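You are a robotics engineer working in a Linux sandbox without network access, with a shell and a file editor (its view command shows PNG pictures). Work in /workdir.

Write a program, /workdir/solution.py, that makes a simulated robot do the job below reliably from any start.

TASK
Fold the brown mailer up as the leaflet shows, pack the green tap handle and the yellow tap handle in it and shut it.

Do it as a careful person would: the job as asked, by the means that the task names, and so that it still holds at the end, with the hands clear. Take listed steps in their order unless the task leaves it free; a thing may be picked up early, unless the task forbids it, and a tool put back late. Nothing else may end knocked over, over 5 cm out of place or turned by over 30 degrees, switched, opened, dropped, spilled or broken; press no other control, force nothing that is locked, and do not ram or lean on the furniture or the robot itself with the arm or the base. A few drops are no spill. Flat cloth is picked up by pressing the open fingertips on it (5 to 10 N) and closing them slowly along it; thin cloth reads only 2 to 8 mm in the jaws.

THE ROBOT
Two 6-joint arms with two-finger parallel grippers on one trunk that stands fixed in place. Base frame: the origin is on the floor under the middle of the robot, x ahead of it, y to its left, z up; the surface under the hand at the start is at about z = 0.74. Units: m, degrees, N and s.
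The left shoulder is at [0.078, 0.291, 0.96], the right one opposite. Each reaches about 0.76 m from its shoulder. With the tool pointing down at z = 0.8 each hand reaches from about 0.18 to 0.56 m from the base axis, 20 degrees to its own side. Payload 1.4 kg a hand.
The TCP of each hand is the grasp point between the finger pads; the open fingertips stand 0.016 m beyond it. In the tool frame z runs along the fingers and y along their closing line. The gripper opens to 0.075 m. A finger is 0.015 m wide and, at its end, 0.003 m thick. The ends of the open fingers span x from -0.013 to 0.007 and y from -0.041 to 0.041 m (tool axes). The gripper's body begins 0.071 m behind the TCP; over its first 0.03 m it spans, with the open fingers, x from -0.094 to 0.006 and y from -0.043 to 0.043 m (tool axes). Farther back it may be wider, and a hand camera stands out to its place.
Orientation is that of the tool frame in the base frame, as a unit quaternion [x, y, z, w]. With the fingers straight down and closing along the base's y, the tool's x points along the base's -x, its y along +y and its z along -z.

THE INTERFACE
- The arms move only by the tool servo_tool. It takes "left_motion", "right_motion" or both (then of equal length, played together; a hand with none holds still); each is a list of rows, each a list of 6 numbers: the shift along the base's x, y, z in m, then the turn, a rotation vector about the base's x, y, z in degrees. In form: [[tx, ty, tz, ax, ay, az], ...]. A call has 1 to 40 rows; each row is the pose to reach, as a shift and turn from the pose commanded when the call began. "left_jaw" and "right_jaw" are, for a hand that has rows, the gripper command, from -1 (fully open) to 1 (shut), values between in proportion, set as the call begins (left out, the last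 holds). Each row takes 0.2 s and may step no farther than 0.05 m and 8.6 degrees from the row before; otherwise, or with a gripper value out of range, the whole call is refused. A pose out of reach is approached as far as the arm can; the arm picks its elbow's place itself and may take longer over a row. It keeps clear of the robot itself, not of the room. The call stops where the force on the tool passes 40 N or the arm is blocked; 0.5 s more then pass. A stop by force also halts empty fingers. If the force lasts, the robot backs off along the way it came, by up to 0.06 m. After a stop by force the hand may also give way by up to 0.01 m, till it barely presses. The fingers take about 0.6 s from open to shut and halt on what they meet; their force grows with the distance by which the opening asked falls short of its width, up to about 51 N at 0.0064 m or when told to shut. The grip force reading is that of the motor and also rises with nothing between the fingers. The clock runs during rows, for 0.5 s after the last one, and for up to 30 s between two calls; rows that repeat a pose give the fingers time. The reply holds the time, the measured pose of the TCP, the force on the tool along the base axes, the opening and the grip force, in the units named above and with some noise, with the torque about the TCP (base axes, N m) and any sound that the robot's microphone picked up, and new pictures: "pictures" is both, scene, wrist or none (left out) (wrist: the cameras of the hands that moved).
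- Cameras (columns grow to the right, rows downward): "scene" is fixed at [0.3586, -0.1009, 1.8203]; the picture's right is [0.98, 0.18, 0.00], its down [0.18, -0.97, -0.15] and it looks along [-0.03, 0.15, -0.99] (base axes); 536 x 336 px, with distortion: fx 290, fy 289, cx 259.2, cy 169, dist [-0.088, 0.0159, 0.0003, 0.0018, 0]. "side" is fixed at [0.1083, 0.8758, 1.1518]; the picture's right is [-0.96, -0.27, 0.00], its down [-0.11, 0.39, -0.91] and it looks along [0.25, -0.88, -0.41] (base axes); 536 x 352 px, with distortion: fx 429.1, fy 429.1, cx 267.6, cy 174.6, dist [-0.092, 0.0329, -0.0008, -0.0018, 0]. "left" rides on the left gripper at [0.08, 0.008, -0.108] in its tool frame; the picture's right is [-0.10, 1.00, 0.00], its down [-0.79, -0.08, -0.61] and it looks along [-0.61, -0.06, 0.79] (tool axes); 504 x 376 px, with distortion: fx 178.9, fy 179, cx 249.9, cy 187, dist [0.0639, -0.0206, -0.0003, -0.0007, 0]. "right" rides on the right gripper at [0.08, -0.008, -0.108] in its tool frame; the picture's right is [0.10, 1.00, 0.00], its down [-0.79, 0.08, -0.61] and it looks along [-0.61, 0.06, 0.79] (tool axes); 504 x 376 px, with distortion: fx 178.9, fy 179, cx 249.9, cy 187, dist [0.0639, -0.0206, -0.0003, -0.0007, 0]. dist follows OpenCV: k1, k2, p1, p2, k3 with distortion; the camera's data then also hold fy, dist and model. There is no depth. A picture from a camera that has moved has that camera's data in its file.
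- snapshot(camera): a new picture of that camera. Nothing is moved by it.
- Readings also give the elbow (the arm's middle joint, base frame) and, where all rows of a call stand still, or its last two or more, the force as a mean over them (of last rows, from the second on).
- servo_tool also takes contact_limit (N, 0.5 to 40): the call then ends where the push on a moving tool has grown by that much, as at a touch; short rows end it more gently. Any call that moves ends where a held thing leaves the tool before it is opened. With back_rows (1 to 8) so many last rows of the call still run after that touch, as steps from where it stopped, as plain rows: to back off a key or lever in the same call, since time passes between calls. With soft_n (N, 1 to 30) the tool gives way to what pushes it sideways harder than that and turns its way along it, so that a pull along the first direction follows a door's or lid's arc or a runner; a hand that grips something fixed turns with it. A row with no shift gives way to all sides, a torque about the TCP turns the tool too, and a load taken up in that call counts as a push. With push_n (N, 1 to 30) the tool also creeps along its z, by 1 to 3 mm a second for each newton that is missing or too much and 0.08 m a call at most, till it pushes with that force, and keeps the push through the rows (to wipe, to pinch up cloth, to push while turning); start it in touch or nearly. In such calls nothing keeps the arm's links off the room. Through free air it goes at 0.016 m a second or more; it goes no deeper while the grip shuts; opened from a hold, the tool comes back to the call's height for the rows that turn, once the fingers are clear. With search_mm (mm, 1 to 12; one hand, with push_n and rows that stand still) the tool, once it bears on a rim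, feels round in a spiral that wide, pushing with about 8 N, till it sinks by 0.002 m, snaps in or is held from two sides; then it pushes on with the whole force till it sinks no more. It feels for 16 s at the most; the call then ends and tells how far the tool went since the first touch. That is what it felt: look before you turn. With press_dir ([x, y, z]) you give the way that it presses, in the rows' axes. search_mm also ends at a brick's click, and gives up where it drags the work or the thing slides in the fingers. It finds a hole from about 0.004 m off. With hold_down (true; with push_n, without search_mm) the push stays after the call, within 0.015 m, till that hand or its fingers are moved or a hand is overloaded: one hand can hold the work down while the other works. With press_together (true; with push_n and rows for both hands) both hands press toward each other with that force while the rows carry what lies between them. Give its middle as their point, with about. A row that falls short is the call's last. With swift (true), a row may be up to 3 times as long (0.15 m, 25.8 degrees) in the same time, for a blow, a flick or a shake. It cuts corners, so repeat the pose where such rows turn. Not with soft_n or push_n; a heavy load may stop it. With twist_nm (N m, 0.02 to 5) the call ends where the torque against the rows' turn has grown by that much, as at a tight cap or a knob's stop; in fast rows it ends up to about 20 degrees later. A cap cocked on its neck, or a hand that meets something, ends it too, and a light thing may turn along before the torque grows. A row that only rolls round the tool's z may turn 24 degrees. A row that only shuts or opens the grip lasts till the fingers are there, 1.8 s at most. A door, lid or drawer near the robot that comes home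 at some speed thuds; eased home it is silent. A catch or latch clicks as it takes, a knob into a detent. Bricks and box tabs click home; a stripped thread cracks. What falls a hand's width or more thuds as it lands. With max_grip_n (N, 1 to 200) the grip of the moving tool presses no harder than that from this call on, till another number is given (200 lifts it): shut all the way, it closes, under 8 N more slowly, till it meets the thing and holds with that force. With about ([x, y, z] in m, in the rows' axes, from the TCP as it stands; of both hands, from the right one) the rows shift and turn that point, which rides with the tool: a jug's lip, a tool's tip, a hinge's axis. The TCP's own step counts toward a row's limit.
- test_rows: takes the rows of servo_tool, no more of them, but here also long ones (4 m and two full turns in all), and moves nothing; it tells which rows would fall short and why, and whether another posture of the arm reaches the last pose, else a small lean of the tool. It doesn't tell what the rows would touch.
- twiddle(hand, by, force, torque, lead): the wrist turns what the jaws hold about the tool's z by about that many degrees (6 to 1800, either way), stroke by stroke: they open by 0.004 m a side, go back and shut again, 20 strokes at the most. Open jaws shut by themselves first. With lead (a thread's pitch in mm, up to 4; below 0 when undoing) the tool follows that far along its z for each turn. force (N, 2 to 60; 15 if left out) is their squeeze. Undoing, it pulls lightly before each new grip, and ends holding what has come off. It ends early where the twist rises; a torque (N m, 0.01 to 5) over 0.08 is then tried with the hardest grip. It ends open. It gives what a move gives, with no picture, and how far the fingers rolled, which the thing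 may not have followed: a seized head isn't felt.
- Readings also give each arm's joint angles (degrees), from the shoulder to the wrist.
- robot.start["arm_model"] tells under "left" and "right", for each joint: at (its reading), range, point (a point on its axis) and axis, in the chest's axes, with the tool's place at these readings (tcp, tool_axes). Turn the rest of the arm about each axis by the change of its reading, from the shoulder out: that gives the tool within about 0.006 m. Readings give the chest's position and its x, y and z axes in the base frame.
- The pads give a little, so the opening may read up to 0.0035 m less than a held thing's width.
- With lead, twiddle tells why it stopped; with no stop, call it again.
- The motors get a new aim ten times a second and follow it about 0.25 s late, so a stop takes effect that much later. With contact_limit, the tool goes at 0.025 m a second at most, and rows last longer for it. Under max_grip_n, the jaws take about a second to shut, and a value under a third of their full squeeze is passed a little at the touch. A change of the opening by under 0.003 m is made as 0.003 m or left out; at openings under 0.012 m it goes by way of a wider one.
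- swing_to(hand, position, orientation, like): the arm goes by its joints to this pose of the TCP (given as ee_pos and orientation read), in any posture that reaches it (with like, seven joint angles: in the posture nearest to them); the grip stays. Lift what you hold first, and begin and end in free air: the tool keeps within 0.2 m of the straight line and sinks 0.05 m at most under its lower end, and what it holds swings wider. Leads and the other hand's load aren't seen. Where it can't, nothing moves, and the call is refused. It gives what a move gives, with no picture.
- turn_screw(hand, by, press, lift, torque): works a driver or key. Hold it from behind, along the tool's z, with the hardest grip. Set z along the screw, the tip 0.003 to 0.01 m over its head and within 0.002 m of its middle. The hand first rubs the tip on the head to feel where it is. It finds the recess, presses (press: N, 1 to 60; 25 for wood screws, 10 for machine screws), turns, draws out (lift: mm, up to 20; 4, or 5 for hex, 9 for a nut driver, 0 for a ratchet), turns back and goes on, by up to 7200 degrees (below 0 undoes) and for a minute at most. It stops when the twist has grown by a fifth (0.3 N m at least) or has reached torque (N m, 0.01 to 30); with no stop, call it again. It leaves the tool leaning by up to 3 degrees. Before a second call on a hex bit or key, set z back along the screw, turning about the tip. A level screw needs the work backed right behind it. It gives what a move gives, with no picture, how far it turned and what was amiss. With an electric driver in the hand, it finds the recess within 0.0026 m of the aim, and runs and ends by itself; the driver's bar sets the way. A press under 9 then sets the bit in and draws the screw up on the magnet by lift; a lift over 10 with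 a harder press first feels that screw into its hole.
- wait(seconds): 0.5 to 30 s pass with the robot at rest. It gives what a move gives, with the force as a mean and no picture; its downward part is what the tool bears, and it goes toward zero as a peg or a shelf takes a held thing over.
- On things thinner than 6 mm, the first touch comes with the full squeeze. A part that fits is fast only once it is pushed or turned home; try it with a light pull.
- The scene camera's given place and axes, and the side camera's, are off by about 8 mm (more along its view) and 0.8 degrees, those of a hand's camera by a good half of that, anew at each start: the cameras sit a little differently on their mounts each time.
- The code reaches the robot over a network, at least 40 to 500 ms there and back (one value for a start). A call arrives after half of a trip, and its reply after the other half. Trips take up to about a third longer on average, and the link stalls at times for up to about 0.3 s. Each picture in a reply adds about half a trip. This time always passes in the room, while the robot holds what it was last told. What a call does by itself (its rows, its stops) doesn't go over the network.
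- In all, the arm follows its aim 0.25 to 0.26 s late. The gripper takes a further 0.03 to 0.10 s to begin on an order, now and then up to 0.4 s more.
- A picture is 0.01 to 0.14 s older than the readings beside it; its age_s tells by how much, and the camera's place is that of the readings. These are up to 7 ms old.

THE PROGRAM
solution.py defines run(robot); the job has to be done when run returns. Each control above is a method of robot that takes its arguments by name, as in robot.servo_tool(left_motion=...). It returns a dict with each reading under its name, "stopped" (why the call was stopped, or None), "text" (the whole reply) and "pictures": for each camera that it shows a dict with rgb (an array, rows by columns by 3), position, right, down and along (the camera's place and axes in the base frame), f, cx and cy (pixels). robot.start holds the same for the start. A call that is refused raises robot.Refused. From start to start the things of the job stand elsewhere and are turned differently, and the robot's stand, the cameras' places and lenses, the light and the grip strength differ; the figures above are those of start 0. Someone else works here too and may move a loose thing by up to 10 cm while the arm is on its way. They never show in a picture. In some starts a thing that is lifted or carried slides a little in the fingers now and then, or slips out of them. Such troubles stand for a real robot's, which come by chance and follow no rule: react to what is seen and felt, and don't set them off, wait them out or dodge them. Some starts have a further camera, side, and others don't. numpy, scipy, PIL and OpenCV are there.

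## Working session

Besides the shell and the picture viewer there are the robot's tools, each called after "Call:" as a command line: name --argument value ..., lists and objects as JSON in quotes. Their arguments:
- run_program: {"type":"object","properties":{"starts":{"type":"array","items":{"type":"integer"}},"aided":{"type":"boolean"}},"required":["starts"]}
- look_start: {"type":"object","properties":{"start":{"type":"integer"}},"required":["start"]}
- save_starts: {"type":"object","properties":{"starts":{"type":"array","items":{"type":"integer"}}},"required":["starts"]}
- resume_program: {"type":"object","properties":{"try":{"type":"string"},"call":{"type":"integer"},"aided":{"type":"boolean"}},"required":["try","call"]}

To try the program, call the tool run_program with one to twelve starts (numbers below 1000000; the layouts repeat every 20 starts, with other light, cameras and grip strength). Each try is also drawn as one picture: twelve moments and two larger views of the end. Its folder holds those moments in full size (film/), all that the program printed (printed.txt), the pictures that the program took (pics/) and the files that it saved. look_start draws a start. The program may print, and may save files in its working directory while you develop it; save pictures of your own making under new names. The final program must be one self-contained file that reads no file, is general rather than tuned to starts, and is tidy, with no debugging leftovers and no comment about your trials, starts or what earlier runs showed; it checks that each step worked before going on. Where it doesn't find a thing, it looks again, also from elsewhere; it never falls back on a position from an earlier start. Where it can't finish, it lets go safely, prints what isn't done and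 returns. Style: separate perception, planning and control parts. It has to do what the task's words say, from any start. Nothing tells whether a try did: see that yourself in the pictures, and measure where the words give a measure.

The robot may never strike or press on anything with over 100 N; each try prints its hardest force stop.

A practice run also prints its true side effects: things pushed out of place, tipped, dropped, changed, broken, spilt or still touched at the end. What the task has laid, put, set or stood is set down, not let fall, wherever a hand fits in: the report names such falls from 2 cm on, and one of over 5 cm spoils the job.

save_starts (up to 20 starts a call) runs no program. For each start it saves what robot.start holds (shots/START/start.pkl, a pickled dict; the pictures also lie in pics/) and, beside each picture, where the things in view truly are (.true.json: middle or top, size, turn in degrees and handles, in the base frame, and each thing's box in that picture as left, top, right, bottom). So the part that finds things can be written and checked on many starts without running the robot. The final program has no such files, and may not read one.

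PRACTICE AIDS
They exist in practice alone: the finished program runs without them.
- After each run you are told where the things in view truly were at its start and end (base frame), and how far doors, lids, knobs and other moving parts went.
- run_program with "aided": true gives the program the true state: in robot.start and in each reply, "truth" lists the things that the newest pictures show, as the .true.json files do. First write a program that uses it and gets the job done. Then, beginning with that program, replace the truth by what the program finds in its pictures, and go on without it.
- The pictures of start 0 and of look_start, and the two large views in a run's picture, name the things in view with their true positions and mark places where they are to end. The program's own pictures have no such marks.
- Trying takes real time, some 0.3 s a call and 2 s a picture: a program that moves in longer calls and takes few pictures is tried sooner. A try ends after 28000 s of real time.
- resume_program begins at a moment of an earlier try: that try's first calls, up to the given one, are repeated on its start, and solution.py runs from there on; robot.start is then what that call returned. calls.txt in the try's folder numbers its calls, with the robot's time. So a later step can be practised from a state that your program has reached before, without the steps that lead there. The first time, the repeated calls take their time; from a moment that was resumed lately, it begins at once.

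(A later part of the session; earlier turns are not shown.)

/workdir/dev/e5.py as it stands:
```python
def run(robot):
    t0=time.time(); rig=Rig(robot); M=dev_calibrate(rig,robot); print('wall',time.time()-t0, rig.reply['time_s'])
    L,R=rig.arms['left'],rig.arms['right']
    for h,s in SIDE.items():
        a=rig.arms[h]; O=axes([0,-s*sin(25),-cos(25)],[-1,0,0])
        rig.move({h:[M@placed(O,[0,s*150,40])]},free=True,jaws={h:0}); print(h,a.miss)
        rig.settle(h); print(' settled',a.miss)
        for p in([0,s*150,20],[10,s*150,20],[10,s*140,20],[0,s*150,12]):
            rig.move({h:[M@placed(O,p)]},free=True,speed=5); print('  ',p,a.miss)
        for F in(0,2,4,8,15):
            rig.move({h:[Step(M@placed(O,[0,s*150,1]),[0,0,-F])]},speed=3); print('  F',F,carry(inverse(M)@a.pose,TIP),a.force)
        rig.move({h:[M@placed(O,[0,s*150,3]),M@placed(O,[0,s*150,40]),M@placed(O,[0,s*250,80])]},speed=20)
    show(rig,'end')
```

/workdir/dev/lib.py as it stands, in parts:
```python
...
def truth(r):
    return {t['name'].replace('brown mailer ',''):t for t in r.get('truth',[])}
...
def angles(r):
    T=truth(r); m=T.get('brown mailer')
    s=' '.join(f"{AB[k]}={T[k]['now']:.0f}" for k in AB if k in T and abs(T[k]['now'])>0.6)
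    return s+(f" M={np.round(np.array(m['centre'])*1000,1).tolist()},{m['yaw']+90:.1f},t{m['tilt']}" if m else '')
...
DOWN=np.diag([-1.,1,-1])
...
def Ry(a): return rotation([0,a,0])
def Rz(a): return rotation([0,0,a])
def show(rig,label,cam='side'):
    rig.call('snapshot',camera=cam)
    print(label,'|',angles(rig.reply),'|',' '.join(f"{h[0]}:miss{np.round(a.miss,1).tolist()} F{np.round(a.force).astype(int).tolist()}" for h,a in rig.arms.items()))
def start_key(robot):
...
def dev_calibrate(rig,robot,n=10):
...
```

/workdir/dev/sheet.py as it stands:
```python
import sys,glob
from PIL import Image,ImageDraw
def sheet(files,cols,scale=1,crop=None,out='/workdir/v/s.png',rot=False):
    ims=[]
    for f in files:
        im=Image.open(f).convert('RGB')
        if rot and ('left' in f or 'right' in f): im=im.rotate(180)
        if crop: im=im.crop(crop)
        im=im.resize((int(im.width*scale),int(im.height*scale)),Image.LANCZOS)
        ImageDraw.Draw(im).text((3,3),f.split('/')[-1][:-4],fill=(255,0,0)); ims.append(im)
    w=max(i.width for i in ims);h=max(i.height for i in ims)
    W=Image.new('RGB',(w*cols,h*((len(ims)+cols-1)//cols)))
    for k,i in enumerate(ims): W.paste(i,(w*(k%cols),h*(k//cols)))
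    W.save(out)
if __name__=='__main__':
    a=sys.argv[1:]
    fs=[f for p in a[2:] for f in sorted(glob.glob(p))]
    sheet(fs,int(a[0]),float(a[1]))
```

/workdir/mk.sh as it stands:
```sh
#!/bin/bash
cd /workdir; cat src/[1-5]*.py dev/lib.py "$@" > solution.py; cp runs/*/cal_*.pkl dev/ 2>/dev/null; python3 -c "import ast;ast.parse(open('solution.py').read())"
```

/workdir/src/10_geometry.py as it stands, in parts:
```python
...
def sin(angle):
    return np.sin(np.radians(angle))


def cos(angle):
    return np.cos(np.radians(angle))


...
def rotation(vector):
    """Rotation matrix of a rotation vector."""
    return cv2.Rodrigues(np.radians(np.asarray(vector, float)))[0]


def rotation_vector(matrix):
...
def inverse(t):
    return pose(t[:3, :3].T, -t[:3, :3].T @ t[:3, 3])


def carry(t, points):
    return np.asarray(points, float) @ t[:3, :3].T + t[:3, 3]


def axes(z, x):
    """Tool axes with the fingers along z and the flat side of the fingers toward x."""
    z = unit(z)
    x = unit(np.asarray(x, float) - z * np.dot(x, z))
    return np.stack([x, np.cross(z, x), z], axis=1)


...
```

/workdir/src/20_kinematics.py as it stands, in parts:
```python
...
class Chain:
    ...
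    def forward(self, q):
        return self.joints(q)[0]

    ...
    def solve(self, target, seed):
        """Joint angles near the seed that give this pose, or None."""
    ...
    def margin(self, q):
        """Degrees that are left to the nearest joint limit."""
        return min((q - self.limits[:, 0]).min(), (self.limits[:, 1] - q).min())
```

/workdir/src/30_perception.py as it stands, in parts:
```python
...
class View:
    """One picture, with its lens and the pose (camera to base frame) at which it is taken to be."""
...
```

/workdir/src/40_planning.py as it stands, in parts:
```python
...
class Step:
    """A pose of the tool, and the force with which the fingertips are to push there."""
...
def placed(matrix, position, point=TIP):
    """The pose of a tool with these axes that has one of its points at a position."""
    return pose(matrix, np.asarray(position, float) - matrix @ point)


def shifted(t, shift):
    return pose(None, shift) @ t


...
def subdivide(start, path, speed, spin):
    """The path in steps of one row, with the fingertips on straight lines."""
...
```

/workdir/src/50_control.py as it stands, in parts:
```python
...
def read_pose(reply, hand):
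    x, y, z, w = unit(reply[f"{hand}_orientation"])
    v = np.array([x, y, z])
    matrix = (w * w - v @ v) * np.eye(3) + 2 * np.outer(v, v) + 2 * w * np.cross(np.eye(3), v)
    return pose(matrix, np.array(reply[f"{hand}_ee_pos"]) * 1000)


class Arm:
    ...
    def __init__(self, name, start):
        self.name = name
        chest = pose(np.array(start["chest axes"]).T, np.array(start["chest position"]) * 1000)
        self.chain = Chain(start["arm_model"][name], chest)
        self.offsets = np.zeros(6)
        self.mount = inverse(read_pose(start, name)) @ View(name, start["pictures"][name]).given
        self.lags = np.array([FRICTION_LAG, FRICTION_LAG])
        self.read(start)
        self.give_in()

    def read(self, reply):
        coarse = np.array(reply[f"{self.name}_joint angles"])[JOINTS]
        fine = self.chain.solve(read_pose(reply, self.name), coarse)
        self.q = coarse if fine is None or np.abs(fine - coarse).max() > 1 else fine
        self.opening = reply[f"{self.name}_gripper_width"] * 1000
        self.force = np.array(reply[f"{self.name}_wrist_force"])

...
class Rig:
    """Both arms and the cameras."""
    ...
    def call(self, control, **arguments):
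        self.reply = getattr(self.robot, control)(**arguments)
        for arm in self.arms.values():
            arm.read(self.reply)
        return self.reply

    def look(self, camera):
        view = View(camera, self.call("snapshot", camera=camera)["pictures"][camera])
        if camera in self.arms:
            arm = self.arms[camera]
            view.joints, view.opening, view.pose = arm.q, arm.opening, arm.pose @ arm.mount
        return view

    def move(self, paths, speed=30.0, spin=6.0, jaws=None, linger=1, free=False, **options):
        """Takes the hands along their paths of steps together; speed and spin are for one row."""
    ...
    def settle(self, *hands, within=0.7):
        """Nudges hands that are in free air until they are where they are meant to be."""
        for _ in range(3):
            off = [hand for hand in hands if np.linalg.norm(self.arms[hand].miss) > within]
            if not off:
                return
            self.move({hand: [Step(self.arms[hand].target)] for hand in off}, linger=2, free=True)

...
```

Call:
run_program --starts '[3]' --aided true

```text
start 3: the program crashed; ended at 7 s after 3 calls; force stops 0; side effects: none; picture: runs/013_start3/film.png
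truly, at the start (base frame, m): brown mailer middle [0.368, 0.042, 0.741], turned -90.0 degrees; green tap handle middle [0.475, 0.423, 0.749], turned -91.0 degrees; brown mailer inside top [0.372, 0.042, 0.743], turned -90.0 degrees; yellow tap handle middle [0.566, -0.192, 0.749], turned -173.0 degrees; brown mailer left wall top middle [0.368, 0.21, 0.741], turned to -0.0 degrees (shut 90.0, open 0.0); brown mailer left outer wall middle [0.368, 0.176, 0.741], turned to -0.0 degrees (shut 90.0, open 0.0); brown mailer left inner wall middle [0.368, 0.243, 0.741], turned to -0.0 degrees (shut 90.0, open 0.0); brown mailer left front ear middle [0.287, 0.165, 0.741], turned to -0.0 degrees (shut 90.0, open 0.0); brown mailer left back ear middle [0.449, 0.165, 0.741], turned to 0.0 degrees (shut 90.0, open 0.0); brown mailer front wall middle [0.286, 0.042, 0.741], turned to 0.0 degrees (shut 90.0, open 0.0); brown mailer back wall middle [0.45, 0.042, 0.741], turned to -0.0 degrees (shut 90.0, open 0.0); brown mailer left lid wing middle [0.53, 0.157, 0.741], turned to 0.0 degrees (shut 90.0, open 0.0); brown mailer lid middle [0.531, 0.043, 0.741], turned to -0.0 degrees (shut 90.0, open 0.0); brown mailer right front ear middle [0.288, -0.08, 0.741], turned to -0.0 degrees (shut 90.0, open 0.0); brown mailer right outer wall middle [0.368, -0.092, 0.741], turned to -0.0 degrees (shut 90.0, open 0.0); brown mailer right inner wall middle [0.368, -0.158, 0.741], turned to -0.0 degrees (shut 90.0, open 0.0)
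truly, at the end (base frame, m): brown mailer middle [0.368, 0.042, 0.741], turned -90.0 degrees; green tap handle middle [0.475, 0.423, 0.749], turned -91.0 degrees; brown mailer inside top [0.372, 0.042, 0.743], turned -90.0 degrees; yellow tap handle middle [0.566, -0.192, 0.749], turned -173.0 degrees; brown mailer left front ear middle [0.287, 0.165, 0.741], turned to -0.0 degrees (shut 90.0, open 0.0); brown mailer left outer wall middle [0.368, 0.176, 0.741], turned to -0.0 degrees (shut 90.0, open 0.0); brown mailer left wall top middle [0.368, 0.21, 0.741], turned to -0.0 degrees (shut 90.0, open 0.0); brown mailer front wall middle [0.286, 0.042, 0.741], turned to 0.0 degrees (shut 90.0, open 0.0); brown mailer left inner wall middle [0.368, 0.243, 0.741], turned to -0.0 degrees (shut 90.0, open 0.0); brown mailer left back ear middle [0.449, 0.165, 0.741], turned to 0.0 degrees (shut 90.0, open 0.0); brown mailer right inner wall middle [0.368, -0.158, 0.741], turned to -0.0 degrees (shut 90.0, open 0.0); brown mailer back wall middle [0.45, 0.042, 0.741], turned to -0.0 degrees (shut 90.0, open 0.0); brown mailer right wall top middle [0.368, -0.125, 0.741], turned to -0.0 degrees (shut 90.0, open 0.0); brown mailer right outer wall middle [0.368, -0.092, 0.741], turned to -0.0 degrees (shut 90.0, open 0.0); brown mailer left lid wing middle [0.53, 0.157, 0.741], turned to 0.0 degrees (shut 90.0, open 0.0); brown mailer right front ear middle [0.288, -0.08, 0.741], turned to -0.0 degrees (shut 90.0, open 0.0)
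truly, parts that move: brown mailer left wall top turns from 90 (shut) to 0 (open) degrees: -0 at the start, -0 to -0 on the way, -0 at the end; brown mailer left outer wall turns from 90 (shut) to 0 (open) degrees: -0 at the start, -0 to -0 on the way, -0 at the end; brown mailer left inner wall turns from 90 (shut) to 0 (open) degrees: -0 at the start, -0 to -0 on the way, -0 at the end; brown mailer left front ear turns from 90 (shut) to 0 (open) degrees: -0 at the start, -0 to -0 on the way, -0 at the end; brown mailer left back ear turns from 90 (shut) to 0 (open) degrees: 0 at the start, 0 to 0 on the way, 0 at the end; brown mailer front wall turns from 90 (shut) to 0 (open) degrees: 0 at the start, 0 to 0 on the way, 0 at the end; brown mailer back wall turns from 90 (shut) to 0 (open) degrees: -0 at the start, -0 to -0 on the way, -0 at the end; brown mailer left lid wing turns from 90 (shut) to 0 (open) degrees: 0 at the start, 0 to 0 on the way, 0 at the end
left miss [0.19 3.04 1.55] [-0.09 -0.4   0.43  0.03  0.64 -0.09]
Traceback (most recent call last):
  File "solution.py", line 678, in run
    t0=time.time(); rig=Rig(robot); M=dev_calibrate(rig,robot); print('wall',time.time()-t0, rig.reply['time_s'])
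                                      ~~~~~~~~~~~~~^^^^^^^^^^^
  File "solution.py", line 667, in dev_calibrate
    v=rig.look(h);V.append(v);seen,w,cnt=align_blank(v,inverse(v.pose)@M)
  File "solution.py", line 563, in look
    view = View(camera, self.call("snapshot", camera=camera)["pictures"][camera])
                        ~~~~~~~~~^^^^^^^^^^^^^^^^^^^^^^^^^^^
  File "solution.py", line 559, in call
    arm.read(self.reply)
    ~~~~~~~~^^^^^^^^^^^^
  File "solution.py", line 491, in read
    coarse = np.array(reply[f"{self.name}_joint angles"])[JOINTS]
                      ~~~~~^^^^^^^^^^^^^^^^^^^^^^^^^^^^^
KeyError: 'left_joint angles'
```

```bash
cd /workdir; python3 - <<'EOF'
s=open('src/50_control.py').read()
s=s.replace('''        view = View(camera, self.call("snapshot", camera=camera)["pictures"][camera])
        if camera in self.arms:
            arm = self.arms[camera]
            view.joints, view.opening, view.pose = arm.q, arm.opening, arm.pose @ arm.mount
        return view
''','''        self.shot = self.robot.snapshot(camera=camera)
        view = View(camera, self.shot["pictures"][camera])
        if camera in self.arms:
            arm = self.arms[camera]
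            view.joints = arm.chain.solve(view.given @ inverse(arm.given_mount), arm.q)
            view.opening, view.pose = arm.opening, arm.chain.forward(view.joints + arm.offsets) @ arm.mount
        return view
''')
s=s.replace('''        self.mount = inverse(read_pose(start, name)) @ View(name, start["pictures"][name]).given
''','''        self.mount = self.given_mount = inverse(read_pose(start, name)) @ View(name, start["pictures"][name]).given
''')
open('src/50_control.py','w').write(s)
s=open('dev/lib.py').read()
s=s.replace("rig.call('snapshot',camera=cam)","rig.look(cam)").replace("angles(rig.reply)","angles(rig.shot)")
open('dev/lib.py','w').write(s)
EOF
./mk.sh dev/e5.py
```

```text
(no output)
```

Call:
run_program --starts '[3]' --aided true

```text
start 3: the program ran to its end; ended at 153 s after 72 calls; force stops 0; side effects: none; picture: runs/014_start3/film.png
truly, at the start (base frame, m): brown mailer middle [0.368, 0.042, 0.741], turned -90.0 degrees; green tap handle middle [0.475, 0.423, 0.749], turned -91.0 degrees; brown mailer inside top [0.372, 0.042, 0.743], turned -90.0 degrees; yellow tap handle middle [0.566, -0.192, 0.749], turned -173.0 degrees; brown mailer left wall top middle [0.368, 0.21, 0.741], turned to -0.0 degrees (shut 90.0, open 0.0); brown mailer left outer wall middle [0.368, 0.176, 0.741], turned to -0.0 degrees (shut 90.0, open 0.0); brown mailer left inner wall middle [0.368, 0.243, 0.741], turned to -0.0 degrees (shut 90.0, open 0.0); brown mailer left front ear middle [0.287, 0.165, 0.741], turned to -0.0 degrees (shut 90.0, open 0.0); brown mailer left back ear middle [0.449, 0.165, 0.741], turned to 0.0 degrees (shut 90.0, open 0.0); brown mailer front wall middle [0.286, 0.042, 0.741], turned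 to 0.0 degrees (shut 90.0, open 0.0); brown mailer back wall middle [0.45, 0.042, 0.741], turned to -0.0 degrees (shut 90.0, open 0.0); brown mailer left lid wing middle [0.53, 0.157, 0.741], turned to 0.0 degrees (shut 90.0, open 0.0); brown mailer lid middle [0.531, 0.043, 0.741], turned to -0.0 degrees (shut 90.0, open 0.0); brown mailer right front ear middle [0.288, -0.08, 0.741], turned to -0.0 degrees (shut 90.0, open 0.0); brown mailer right outer wall middle [0.368, -0.092, 0.741], turned to -0.0 degrees (shut 90.0, open 0.0); brown mailer right inner wall middle [0.368, -0.158, 0.741], turned to -0.0 degrees (shut 90.0, open 0.0)
truly, at the end (base frame, m): brown mailer middle [0.368, 0.042, 0.742], turned -90.0 degrees; green tap handle middle [0.475, 0.423, 0.749], turned -91.0 degrees; brown mailer inside top [0.372, 0.042, 0.743], turned -90.0 degrees; yellow tap handle middle [0.566, -0.192, 0.749], turned -173.0 degrees; brown mailer left inner wall middle [0.368, 0.243, 0.742], turned to -0.0 degrees (shut 90.0, open 0.0); brown mailer right inner wall middle [0.368, -0.158, 0.742], turned to -0.0 degrees (shut 90.0, open 0.0); brown mailer left wall top middle [0.368, 0.21, 0.742], turned to 0.7 degrees (shut 90.0, open 0.0); brown mailer right wall top middle [0.368, -0.125, 0.742], turned to 0.6 degrees (shut 90.0, open 0.0); brown mailer left outer wall middle [0.368, 0.176, 0.742], turned to 0.0 degrees (shut 90.0, open 0.0); brown mailer right outer wall middle [0.368, -0.092, 0.741], turned to -0.0 degrees (shut 90.0, open 0.0); brown mailer left back ear middle [0.449, 0.165, 0.742], turned to 0.0 degrees (shut 90.0, open 0.0); brown mailer right back ear middle [0.449, -0.08, 0.742], turned to 0.0 degrees (shut 90.0, open 0.0); brown mailer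 right front ear middle [0.288, -0.08, 0.742], turned to 0.0 degrees (shut 90.0, open 0.0); brown mailer left front ear middle [0.287, 0.165, 0.742], turned to 0.0 degrees (shut 90.0, open 0.0); brown mailer left lid wing middle [0.531, 0.157, 0.742], turned to 0.0 degrees (shut 90.0, open 0.0); brown mailer right lid wing middle [0.531, -0.072, 0.742], turned to 0.0 degrees (shut 90.0, open 0.0)
truly, parts that move: brown mailer left wall top turns from 90 (shut) to 0 (open) degrees: -0 at the start, -0 to 0.7 on the way, 0.7 at the end; brown mailer left outer wall turns from 90 (shut) to 0 (open) degrees: -0 at the start, -0.1 to -0 on the way, 0 at the end; brown mailer left inner wall turns from 90 (shut) to 0 (open) degrees: -0 at the start, -0 to -0 on the way, -0 at the end; brown mailer left front ear turns from 90 (shut) to 0 (open) degrees: -0 at the start, -0 to -0 on the way, 0 at the end; brown mailer left back ear turns from 90 (shut) to 0 (open) degrees: 0 at the start, 0 to 0 on the way, 0 at the end; brown mailer front wall turns from 90 (shut) to 0 (open) degrees: 0 at the start, 0 to 0 on the way, 0 at the end; brown mailer back wall turns from 90 (shut) to 0 (open) degrees: -0 at the start, -0 to -0 on the way, 0 at the end; brown mailer left lid wing turns from 90 (shut) to 0 (open) degrees: 0 at the start, 0 to 0 on the way, 0 at the end
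ft miss [ 3.15 -4.14  1.67] [ 0.36  0.13 -0.15 -0.85 -0.3   0.32]
left miss [ 0.12 -1.13  1.33] [ 0.21 -0.3   0.27 -0.38  0.09 -0.15]
left miss [-0.62  0.87  1.86] [-0.05 -0.07 -0.21  0.59 -0.01  0.05]
left miss [ 1.66 -1.    2.56] [ 0.11  0.13 -0.72  0.71  0.51  0.32]
left lags [[0.63 1.22 0.93 1.39 1.77 1.29]
 [0.34 1.64 1.22 1.4  1.51 1.2 ]] fingers [-0.15 -0.59 -4.46]
right miss [2.55 1.45 2.32] [ 0.05  0.01 -0.42  0.04  0.46 -0.42]
right miss [-2.87  1.38 -0.17] [-0.02  0.21  0.14  0.13 -0.92  0.16]
right miss [2.47 2.6  2.24] [ 0.04  0.16 -0.51 -0.09  0.05 -0.51]
right miss [ 2.01 -1.16  2.22] [-0.24 -0.15 -0.35  0.41  0.2   0.12]
right miss [ 0.68 -0.35 -1.74] [ 0.04  1.12 -1.31  0.94  0.45  0.21]
right miss [-0.96  3.49  5.93] [ 0.18 -0.56 -0.44  0.63 -0.57 -0.36]
right miss [0.96 2.93 6.85] [ 0.12 -0.34 -0.79  0.48 -0.16  0.55]
right miss [-1.28 -0.36 -1.54] [ 0.01  0.21  0.1   0.1  -0.1   0.09]
right miss [ 1.59 -0.15  2.75] [-0.21 -0.61  0.23 -0.2  -0.12 -0.51]
right miss [-1.21 -1.37 -3.32] [-0.07  0.23  0.24 -0.   -0.09  0.26]
right lags [[0.36 1.42 0.63 1.31 1.36 1.62]
 [0.44 1.49 1.43 0.67 1.41 1.58]] fingers [-2.76 -0.34  2.21]
{'left': array([ 0.94,  0.12, -0.19, -1.5 ,  0.65,  1.3 ]), 'right': array([-2.52,  0.44,  0.75,  1.21, -2.83,  2.41])} [1.03 0.6  1.18 0.77 0.93 0.82 0.72 0.78 1.1  1.11 0.82 1.33 0.54 1.3  1.41 0.84 0.98 0.82 1.12 0.71] place [ 3.63 -3.23  0.  ] -1.672664125118183
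left [-1.34 -0.42 -5.12]
right [-3.07  0.29 -0.36]
wall 44.738605976104736 91.3
left [-4.   -1.49  1.27]
 settled [-1.7   0.44 -0.22]
   [0, 150, 20] [ 0.24  0.36 -0.95]
   [10, 150, 20] [-0.31 -0.1  -0.71]
   [10, 140, 20] [-1.25  1.75  0.17]
   [0, 150, 12] [0.99 1.04 0.32]
  F 0 [ -2.07 149.14   1.94] [-0.7 -0.8  1.3]
  F 2 [ -2.18 149.45   1.64] [-2.6 -1.2  2.3]
  F 4 [ -2.18 149.55   1.34] [-0.8 -0.2  5.3]
  F 8 [ -2.53 149.54   0.82] [-0.5  0.7  8.4]
  F 15 [ -2.89 149.98   0.03] [-1.2  0.1 15.1]
right [2.41 0.59 0.84]
 settled [-0.1  -0.52  0.04]
   [0, -150, 20] [ 3.03 -0.86  2.58]
   [10, -150, 20] [-0.18 -0.35 -1.51]
   [10, -140, 20] [-1.46 -1.39 -1.05]
   [0, -150, 12] [ 2.39 -0.12  1.09]
  F 0 [  -3.72 -150.43    0.33] [ 0.5  0.5 -0.1]
  F 2 [  -3.73 -150.72   -0.16] [-2.1  0.3  2.4]
  F 4 [  -4.05 -150.43   -0.46] [-1.8 -0.5  3.9]
  F 8 [  -4.58 -150.76   -1.16] [ 0.7 -0.8  8.7]
  F 15 [  -5.98 -149.9    -2.28] [ 0.9 -1.3 14.7]
end | Lt=1 M=[368.0, 42.0, 742.0],0.0,t0 | l:miss[-1.1, -1.3, -0.7] F[0, -1, 0] r:miss[-0.6, 0.6, -0.8] F[2, 0, 0]
```

```bash
cd /workdir; cat > dev/e6.py <<'EOF'
def run(robot):
    t0=time.time(); rig=Rig(robot); M=dev_calibrate(rig,robot)
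    L,R=rig.arms['left'],rig.arms['right']
    def W(F): return M[:3,:3]@np.array(F,float)
    OL=axes([0,-sin(35),-cos(35)],[0,1,0])
    rig.move({'left':[M@placed(OL,[65,-20,60]),M@placed(OL,[65,-20,12])]},free=True,jaws={'left':75}); rig.settle('left')
    rig.move({'left':[M@placed(OL,[65,-20,4]),Step(M@placed(OL,[65,-20,4]),[0,0,-15])]},speed=3)
    OR=Ry(-15)@axes([0,sin(20),-cos(20)],[0,-1,0]); 
    lead=np.array([7,0,16.0]); lead[1]=2.2*np.sign((OR.T@[1,0,0])[1])
    def P(u,z,F=(0,0,0)): return Step(M@placed(OR,[u,-28,z],lead),W(F))
    rig.move({'right':[P(-135,60),P(-122,12)]},free=True,jaws={'right':0}); rig.settle('right')
    def where(): return carry(inverse(M)@R.pose,lead)
    rig.move({'right':[P(-120,0),P(-120,-1,(0,0,-2))]},speed=3); print('down',where(),R.force)
    z0=where()[2]
    rig.move({'right':[P(-113,z0,(0,0,-1)),P(-113,z0,(8,0,-1))]},speed=3); show(rig,'pushed'); print(where())
    def arc(t,F=7): return P(-51.5-61.5*cos(t),z0+61.5*sin(t),(F*cos(t),0,-F*sin(t)))
    for a,b in((0,10),(10,20),(20,30)):
        rig.move({'right':[arc(t) for t in np.linspace(a,b,5)[1:]]},speed=3); show(rig,f'arc{b}'); print(where())
    rig.move({'right':[arc(30,0),P(-130,35)]},speed=8); show(rig,'released')
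    def push(t):
        if t<=90: return P(-53-61.5*cos(t),max(z0+1,61.5*sin(t)-12))
        return P(-51.5-50*cos(t)-1.5*sin(t),1.5+50*sin(t)-1.5*cos(t))
    now=truth(rig.shot)['front wall']['now']
    for goal in(50,70,90,105,120,135,150):
        if now<8:
            rig.move({'right':[P(-120,10),P(-120,z0,(0,0,-1))]},speed=10)
            rig.move({'right':[P(-113,z0,(0,0,-1)),P(-113,z0,(8,0,-1))]},speed=3)
            rig.move({'right':[arc(t) for t in np.arange(3,goal+1,3)]},speed=3); show(rig,f'arc{goal}')
            rig.move({'right':[arc(goal,0),P(-51.5-85*cos(goal),85*sin(goal)),P(-135,60)]},speed=8)
        else:
            a=push(now); back=Step(shifted(a.pose,W([-12,0,0])))
            rig.move({'right':[back]},speed=15)
            rig.move({'right':[push(t) for t in np.linspace(now,goal,12)]},speed=6); show(rig,f'push{goal}'); print(where())
            rig.move({'right':[push(t) for t in np.linspace(goal,min(goal,90),6)]+[P(-135,max(30,min(goal,50)))]},speed=10)
        show(rig,'  released'); now=truth(rig.shot)['front wall']['now']
    rig.call('wait',seconds=20); show(rig,'waited')
EOF
./mk.sh dev/e6.py
```

```text
(no output)
```

Call:
run_program --starts '[3]' --aided true

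```text
start 3: the program crashed; ended at 21 s after 7 calls; force stops 0; side effects: handle box is still touched; handle box back is still touched; picture: runs/015_start3/film.png
truly, at the start (base frame, m): brown mailer middle [0.368, 0.042, 0.741], turned -90.0 degrees; green tap handle middle [0.475, 0.423, 0.749], turned -91.0 degrees; brown mailer inside top [0.372, 0.042, 0.743], turned -90.0 degrees; yellow tap handle middle [0.566, -0.192, 0.749], turned -173.0 degrees; brown mailer left wall top middle [0.368, 0.21, 0.741], turned to -0.0 degrees (shut 90.0, open 0.0); brown mailer left outer wall middle [0.368, 0.176, 0.741], turned to -0.0 degrees (shut 90.0, open 0.0); brown mailer left inner wall middle [0.368, 0.243, 0.741], turned to -0.0 degrees (shut 90.0, open 0.0); brown mailer left front ear middle [0.287, 0.165, 0.741], turned to -0.0 degrees (shut 90.0, open 0.0); brown mailer left back ear middle [0.449, 0.165, 0.741], turned to 0.0 degrees (shut 90.0, open 0.0); brown mailer front wall middle [0.286, 0.042, 0.741], turned to 0.0 degrees (shut 90.0, open 0.0); brown mailer back wall middle [0.45, 0.042, 0.741], turned to -0.0 degrees (shut 90.0, open 0.0); brown mailer left lid wing middle [0.53, 0.157, 0.741], turned to 0.0 degrees (shut 90.0, open 0.0); brown mailer lid middle [0.531, 0.043, 0.741], turned to -0.0 degrees (shut 90.0, open 0.0); brown mailer right front ear middle [0.288, -0.08, 0.741], turned to -0.0 degrees (shut 90.0, open 0.0); brown mailer right outer wall middle [0.368, -0.092, 0.741], turned to -0.0 degrees (shut 90.0, open 0.0); brown mailer right inner wall middle [0.368, -0.158, 0.741], turned to -0.0 degrees (shut 90.0, open 0.0)
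truly, at the end (base frame, m): brown mailer middle [0.368, 0.042, 0.741], turned -90.0 degrees; green tap handle middle [0.475, 0.423, 0.749], turned -91.0 degrees; brown mailer inside top [0.372, 0.042, 0.743], turned -90.0 degrees; yellow tap handle middle [0.566, -0.192, 0.749], turned -173.0 degrees; brown mailer back wall middle [0.45, 0.042, 0.741], turned to -0.0 degrees (shut 90.0, open 0.0); brown mailer lid middle [0.531, 0.042, 0.741], turned to 0.0 degrees (shut 90.0, open 0.0); brown mailer front wall middle [0.286, 0.042, 0.742], turned to -0.0 degrees (shut 90.0, open 0.0); brown mailer right back ear middle [0.449, -0.08, 0.742], turned to 0.1 degrees (shut 90.0, open 0.0); brown mailer right front ear middle [0.288, -0.08, 0.742], turned to 0.0 degrees (shut 90.0, open 0.0); brown mailer left back ear middle [0.449, 0.165, 0.742], turned to 0.1 degrees (shut 90.0, open 0.0); brown mailer right outer wall middle [0.368, -0.092, 0.741], turned to 0.0 degrees (shut 90.0, open 0.0); brown mailer right lid wing middle [0.531, -0.072, 0.742], turned to 0.0 degrees (shut 90.0, open 0.0); brown mailer left lid wing middle [0.531, 0.157, 0.742], turned to 0.0 degrees (shut 90.0, open 0.0); brown mailer left outer wall middle [0.368, 0.176, 0.742], turned to 0.0 degrees (shut 90.0, open 0.0); brown mailer right wall top middle [0.368, -0.126, 0.742], turned to -0.0 degrees (shut 90.0, open 0.0); brown mailer tuck flap middle [0.607, 0.043, 0.742], turned to -0.0 degrees (shut 90.0, open 0.0)
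truly, parts that move: brown mailer left wall top turns from 90 (shut) to 0 (open) degrees: -0 at the start, -0 to -0 on the way, -0 at the end; brown mailer left outer wall turns from 90 (shut) to 0 (open) degrees: -0 at the start, -0 to -0 on the way, 0 at the end; brown mailer left inner wall turns from 90 (shut) to 0 (open) degrees: -0 at the start, -0 to -0 on the way, -0 at the end; brown mailer left front ear turns from 90 (shut) to 0 (open) degrees: -0 at the start, -0 to -0 on the way, -0 at the end; brown mailer left back ear turns from 90 (shut) to 0 (open) degrees: 0 at the start, 0 to 0.1 on the way, 0.1 at the end; brown mailer front wall turns from 90 (shut) to 0 (open) degrees: 0 at the start, 0 to 0 on the way, -0 at the end; brown mailer back wall turns from 90 (shut) to 0 (open) degrees: -0 at the start, -0 to -0 on the way, -0 at the end; brown mailer left lid wing turns from 90 (shut) to 0 (open) degrees: 0 at the start, 0 to 0 on the way, 0 at the end
Traceback (most recent call last):
  File "solution.py", line 689, in run
    rig.move({'right':[P(-135,60),P(-122,12)]},free=True,jaws={'right':0}); rig.settle('right')
    ~~~~~~~~^^^^^^^^^^^^^^^^^^^^^^^^^^^^^^^^^^^^^^^^^^^^^^^^^^^^^^^^^^^^^^
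  File "solution.py", line 583, in move
    self.play(aims, options)
    ~~~~~~~~~^^^^^^^^^^^^^^^
  File "solution.py", line 611, in play
    raise Trouble(f"a move ended early: {reply['stopped'] or 'out of reach'}")
<run_path>.Trouble: a move ended early: out of reach
```

```bash
cd /workdir; cat runs/015_start3/calls.txt | cut -c1-300; grep -h "reach" runs/012_start4/printed.txt | head -5
```

```text
1 2.7 s servo_tool
2 8.2 s servo_tool
3 9.9 s servo_tool
4 11.8 s servo_tool
5 13.6 s servo_tool
6 16.6 s servo_tool
7 21.0 s servo_tool
REACH ["left hand out of reach, approached as far as the arm can: row 6 (row 6: the arm would meet the robot's body; short by 0.008 m and 1.0 degrees)"]
REACH ["left hand out of reach, approached as far as the arm can: row 10 (row 10: the arm would meet the robot's body; short by 0.016 m and 1.0 degrees)"]
```

View /workdir/runs/015_start3/film.png

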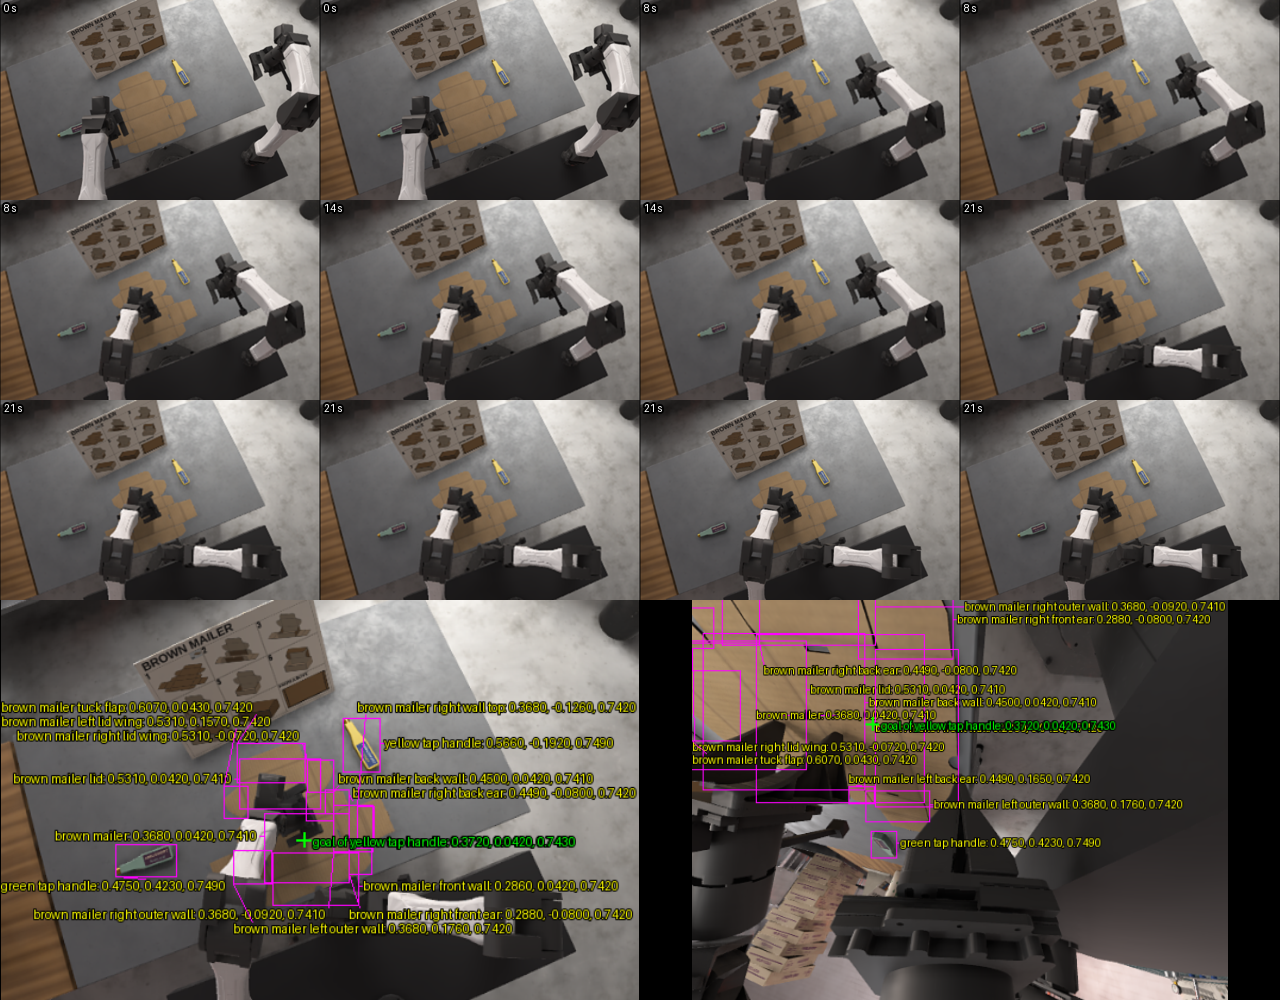

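```bash
cd /workdir; python3 dev/sheet.py 2 1.3 'shots/3/pics/*side.png' 'shots/3/pics/*scene.png' 'shots/14/pics/*side.png' 'shots/10/pics/*scene.png'
```

```text
(no output)
```

View /workdir/v/s.png

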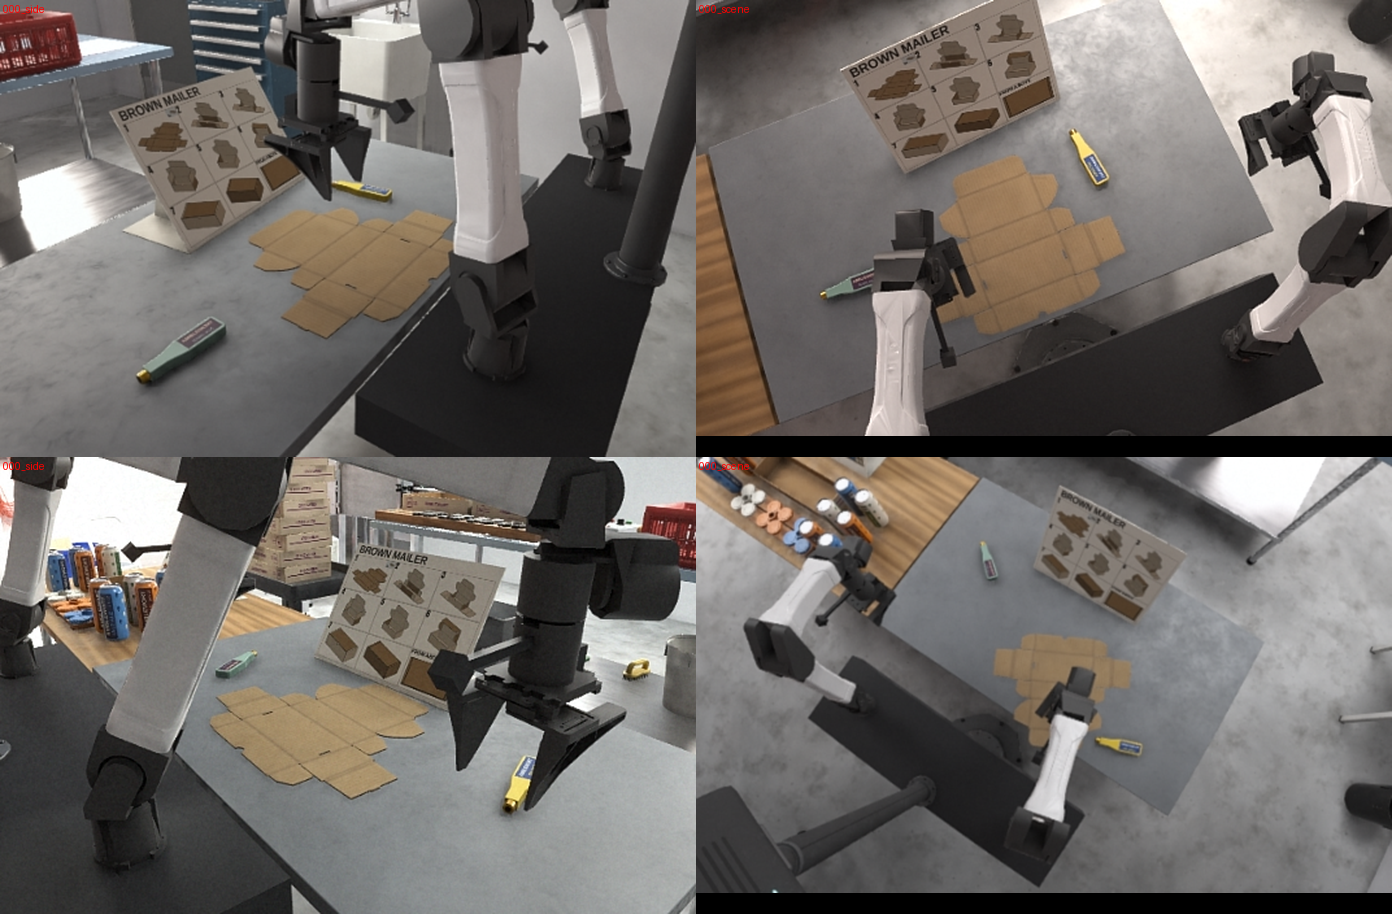

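```bash
cd /workdir; cat > dev/e7.py <<'EOF'
import re
def run(robot):
    t0=time.time(); rig=Rig(robot); L,R=rig.arms['left'],rig.arms['right']
    rng=np.random.default_rng(0); log=[]
    rig.move({'left':[placed(DOWN,[300,450,900])],'right':[placed(DOWN,[330,-200,900])]},free=True,jaws={'right':0,'left':0})
    def probe(kind,O,p0,d,n=38,step=5):
        o=R.chain.forward(R.aim); T=[placed(O,np.array(p0)+np.array(d)*step*k) for k in range(n)]
        q=R.aim;Q=[]
        for s in subdivide(Step(o),[T[0]],30,6):
            q=R.chain.solve(s.pose,q)
            if q is None or R.chain.margin(q)<1: return
        for t in T:
            q=R.chain.solve(t,q)
            if q is None or R.chain.margin(q)<1: break
            Q.append(q)
        if len(Q)<15: return
        rows=[[*(t[:3,3]-o[:3,3])/1000,*rotation_vector(t[:3,:3]@o[:3,:3].T)] for t in T[:len(Q)]]
        r=robot.test_rows(right_motion=rows)
        if len(log)<2: print({k:v for k,v in r.items()})
        log.append((kind,Q,L.q.copy(),L.opening,R.opening,r['text']))
    def ori(): return rotation(np.r_[rng.uniform(-45,45,2),0])@Rz(rng.uniform(-30,130))@DOWN
    while len(log)<110: probe('plat',ori(),[330,rng.uniform(-250,60),rng.uniform(740,860)],[-1,0,0],n=40,step=6)
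    for O,jaw in((axes([0,-sin(35),-cos(35)],[0,1,0]),75),(DOWN,0),(axes([0,-sin(30),-cos(30)],[-1,0,0]),0)):
        rig.move({'right':[placed(DOWN,[330,-280,900])],'left':[placed(O,[370,50,800])]},free=True,jaws={'left':jaw,'right':jaw})
        n=len(log)
        while len(log)<n+45: probe('arm',ori(),[rng.uniform(260,480),-170,rng.uniform(760,860)],[0,1,0],n=40,step=6)
    pickle.dump(log,open('probe.pkl','wb')); print(time.time()-t0)
EOF
./mk.sh dev/e7.py
```

```text
(no output)
```

Call:
run_program --starts '[3]'

```text
start 3: the program ran to its end; ended at 148 s after 249 calls; force stops 0; side effects: none; picture: runs/016_start3/film.png
truly, at the start (base frame, m): brown mailer middle [0.368, 0.042, 0.741], turned -90.0 degrees; green tap handle middle [0.475, 0.423, 0.749], turned -91.0 degrees; brown mailer inside top [0.372, 0.042, 0.743], turned -90.0 degrees; yellow tap handle middle [0.566, -0.192, 0.749], turned -173.0 degrees; brown mailer left wall top middle [0.368, 0.21, 0.741], turned to -0.0 degrees (shut 90.0, open 0.0); brown mailer left outer wall middle [0.368, 0.176, 0.741], turned to -0.0 degrees (shut 90.0, open 0.0); brown mailer left inner wall middle [0.368, 0.243, 0.741], turned to -0.0 degrees (shut 90.0, open 0.0); brown mailer left front ear middle [0.287, 0.165, 0.741], turned to -0.0 degrees (shut 90.0, open 0.0); brown mailer left back ear middle [0.449, 0.165, 0.741], turned to 0.0 degrees (shut 90.0, open 0.0); brown mailer front wall middle [0.286, 0.042, 0.741], turned to 0.0 degrees (shut 90.0, open 0.0); brown mailer back wall middle [0.45, 0.042, 0.741], turned to -0.0 degrees (shut 90.0, open 0.0); brown mailer left lid wing middle [0.53, 0.157, 0.741], turned to 0.0 degrees (shut 90.0, open 0.0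); brown mailer lid middle [0.531, 0.043, 0.741], turned to -0.0 degrees (shut 90.0, open 0.0); brown mailer right front ear middle [0.288, -0.08, 0.741], turned to -0.0 degrees (shut 90.0, open 0.0); brown mailer right outer wall middle [0.368, -0.092, 0.741], turned to -0.0 degrees (shut 90.0, open 0.0); brown mailer right inner wall middle [0.368, -0.158, 0.741], turned to -0.0 degrees (shut 90.0, open 0.0)
truly, at the end (base frame, m): brown mailer middle [0.368, 0.042, 0.741], turned -90.0 degrees; green tap handle middle [0.475, 0.423, 0.749], turned -91.0 degrees; brown mailer inside top [0.372, 0.042, 0.743], turned -90.0 degrees; yellow tap handle middle [0.566, -0.192, 0.749], turned -173.0 degrees; brown mailer front wall middle [0.286, 0.042, 0.741], turned to 0.0 degrees (shut 90.0, open 0.0); brown mailer back wall middle [0.45, 0.042, 0.741], turned to -0.0 degrees (shut 90.0, open 0.0); brown mailer left outer wall middle [0.368, 0.176, 0.741], turned to -0.0 degrees (shut 90.0, open 0.0); brown mailer left front ear middle [0.287, 0.165, 0.741], turned to -0.0 degrees (shut 90.0, open 0.0); brown mailer left back ear middle [0.449, 0.165, 0.741], turned to 0.0 degrees (shut 90.0, open 0.0); brown mailer left wall top middle [0.368, 0.21, 0.741], turned to -0.0 degrees (shut 90.0, open 0.0); brown mailer right outer wall middle [0.368, -0.092, 0.741], turned to -0.0 degrees (shut 90.0, open 0.0); brown mailer right front ear middle [0.288, -0.08, 0.741], turned to -0.0 degrees (shut 90.0, open 0.0); brown mailer right back ear middle [0.449, -0.08, 0.741], turned to 0.0 degrees (shut 90.0, open 0.0); brown mailer lid middle [0.531, 0.043, 0.741], turned to -0.0 degrees (shut 90.0, open 0.0); brown mailer left inner wall middle [0.368, 0.243, 0.741],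 turned to -0.0 degrees (shut 90.0, open 0.0); brown mailer right wall top middle [0.368, -0.125, 0.741], turned to -0.0 degrees (shut 90.0, open 0.0)
truly, parts that move: brown mailer left wall top turns from 90 (shut) to 0 (open) degrees: -0 at the start, -0 to -0 on the way, -0 at the end; brown mailer left outer wall turns from 90 (shut) to 0 (open) degrees: -0 at the start, -0 to -0 on the way, -0 at the end; brown mailer left inner wall turns from 90 (shut) to 0 (open) degrees: -0 at the start, -0 to -0 on the way, -0 at the end; brown mailer left front ear turns from 90 (shut) to 0 (open) degrees: -0 at the start, -0 to -0 on the way, -0 at the end; brown mailer left back ear turns from 90 (shut) to 0 (open) degrees: 0 at the start, 0 to 0 on the way, 0 at the end; brown mailer front wall turns from 90 (shut) to 0 (open) degrees: 0 at the start, 0 to 0 on the way, 0 at the end; brown mailer back wall turns from 90 (shut) to 0 (open) degrees: -0 at the start, -0 to -0 on the way, -0 at the end; brown mailer left lid wing turns from 90 (shut) to 0 (open) degrees: 0 at the start, 0 to 0 on the way, 0 at the end
{'stopped': None, 'text': "right hand would fall short: row 18, 19, 20, 21, 22, 23, 24, 25, 26, 27, 28, 29, 30, 31, 32, 33, 34, 35, 36, 37, 38, 39, 40 (row 18: the arm would meet the robot's body; short by 0.008 m and 0.0 degrees; no clear posture reaches the last pose from here)", 'right hand would fall short': "row 18, 19, 20, 21, 22, 23, 24, 25, 26, 27, 28, 29, 30, 31, 32, 33, 34, 35, 36, 37, 38, 39, 40 (row 18: the arm would meet the robot's body; short by 0.008 m and 0.0 degrees; no clear posture reaches the last pose from here)", 'pictures': {}}
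{'stopped': None, 'text': "right hand would fall short: row 29, 30, 31, 32, 33, 34, 35, 36, 37, 38, 39, 40 (row 29: the arm would meet the robot's body; short by 0.005 m and 0.0 degrees; no clear posture reaches the last pose from here)", 'right hand would fall short': "row 29, 30, 31, 32, 33, 34, 35, 36, 37, 38, 39, 40 (row 29: the arm would meet the robot's body; short by 0.005 m and 0.0 degrees; no clear posture reaches the last pose from here)", 'pictures': {}}
104.0771415233612
```

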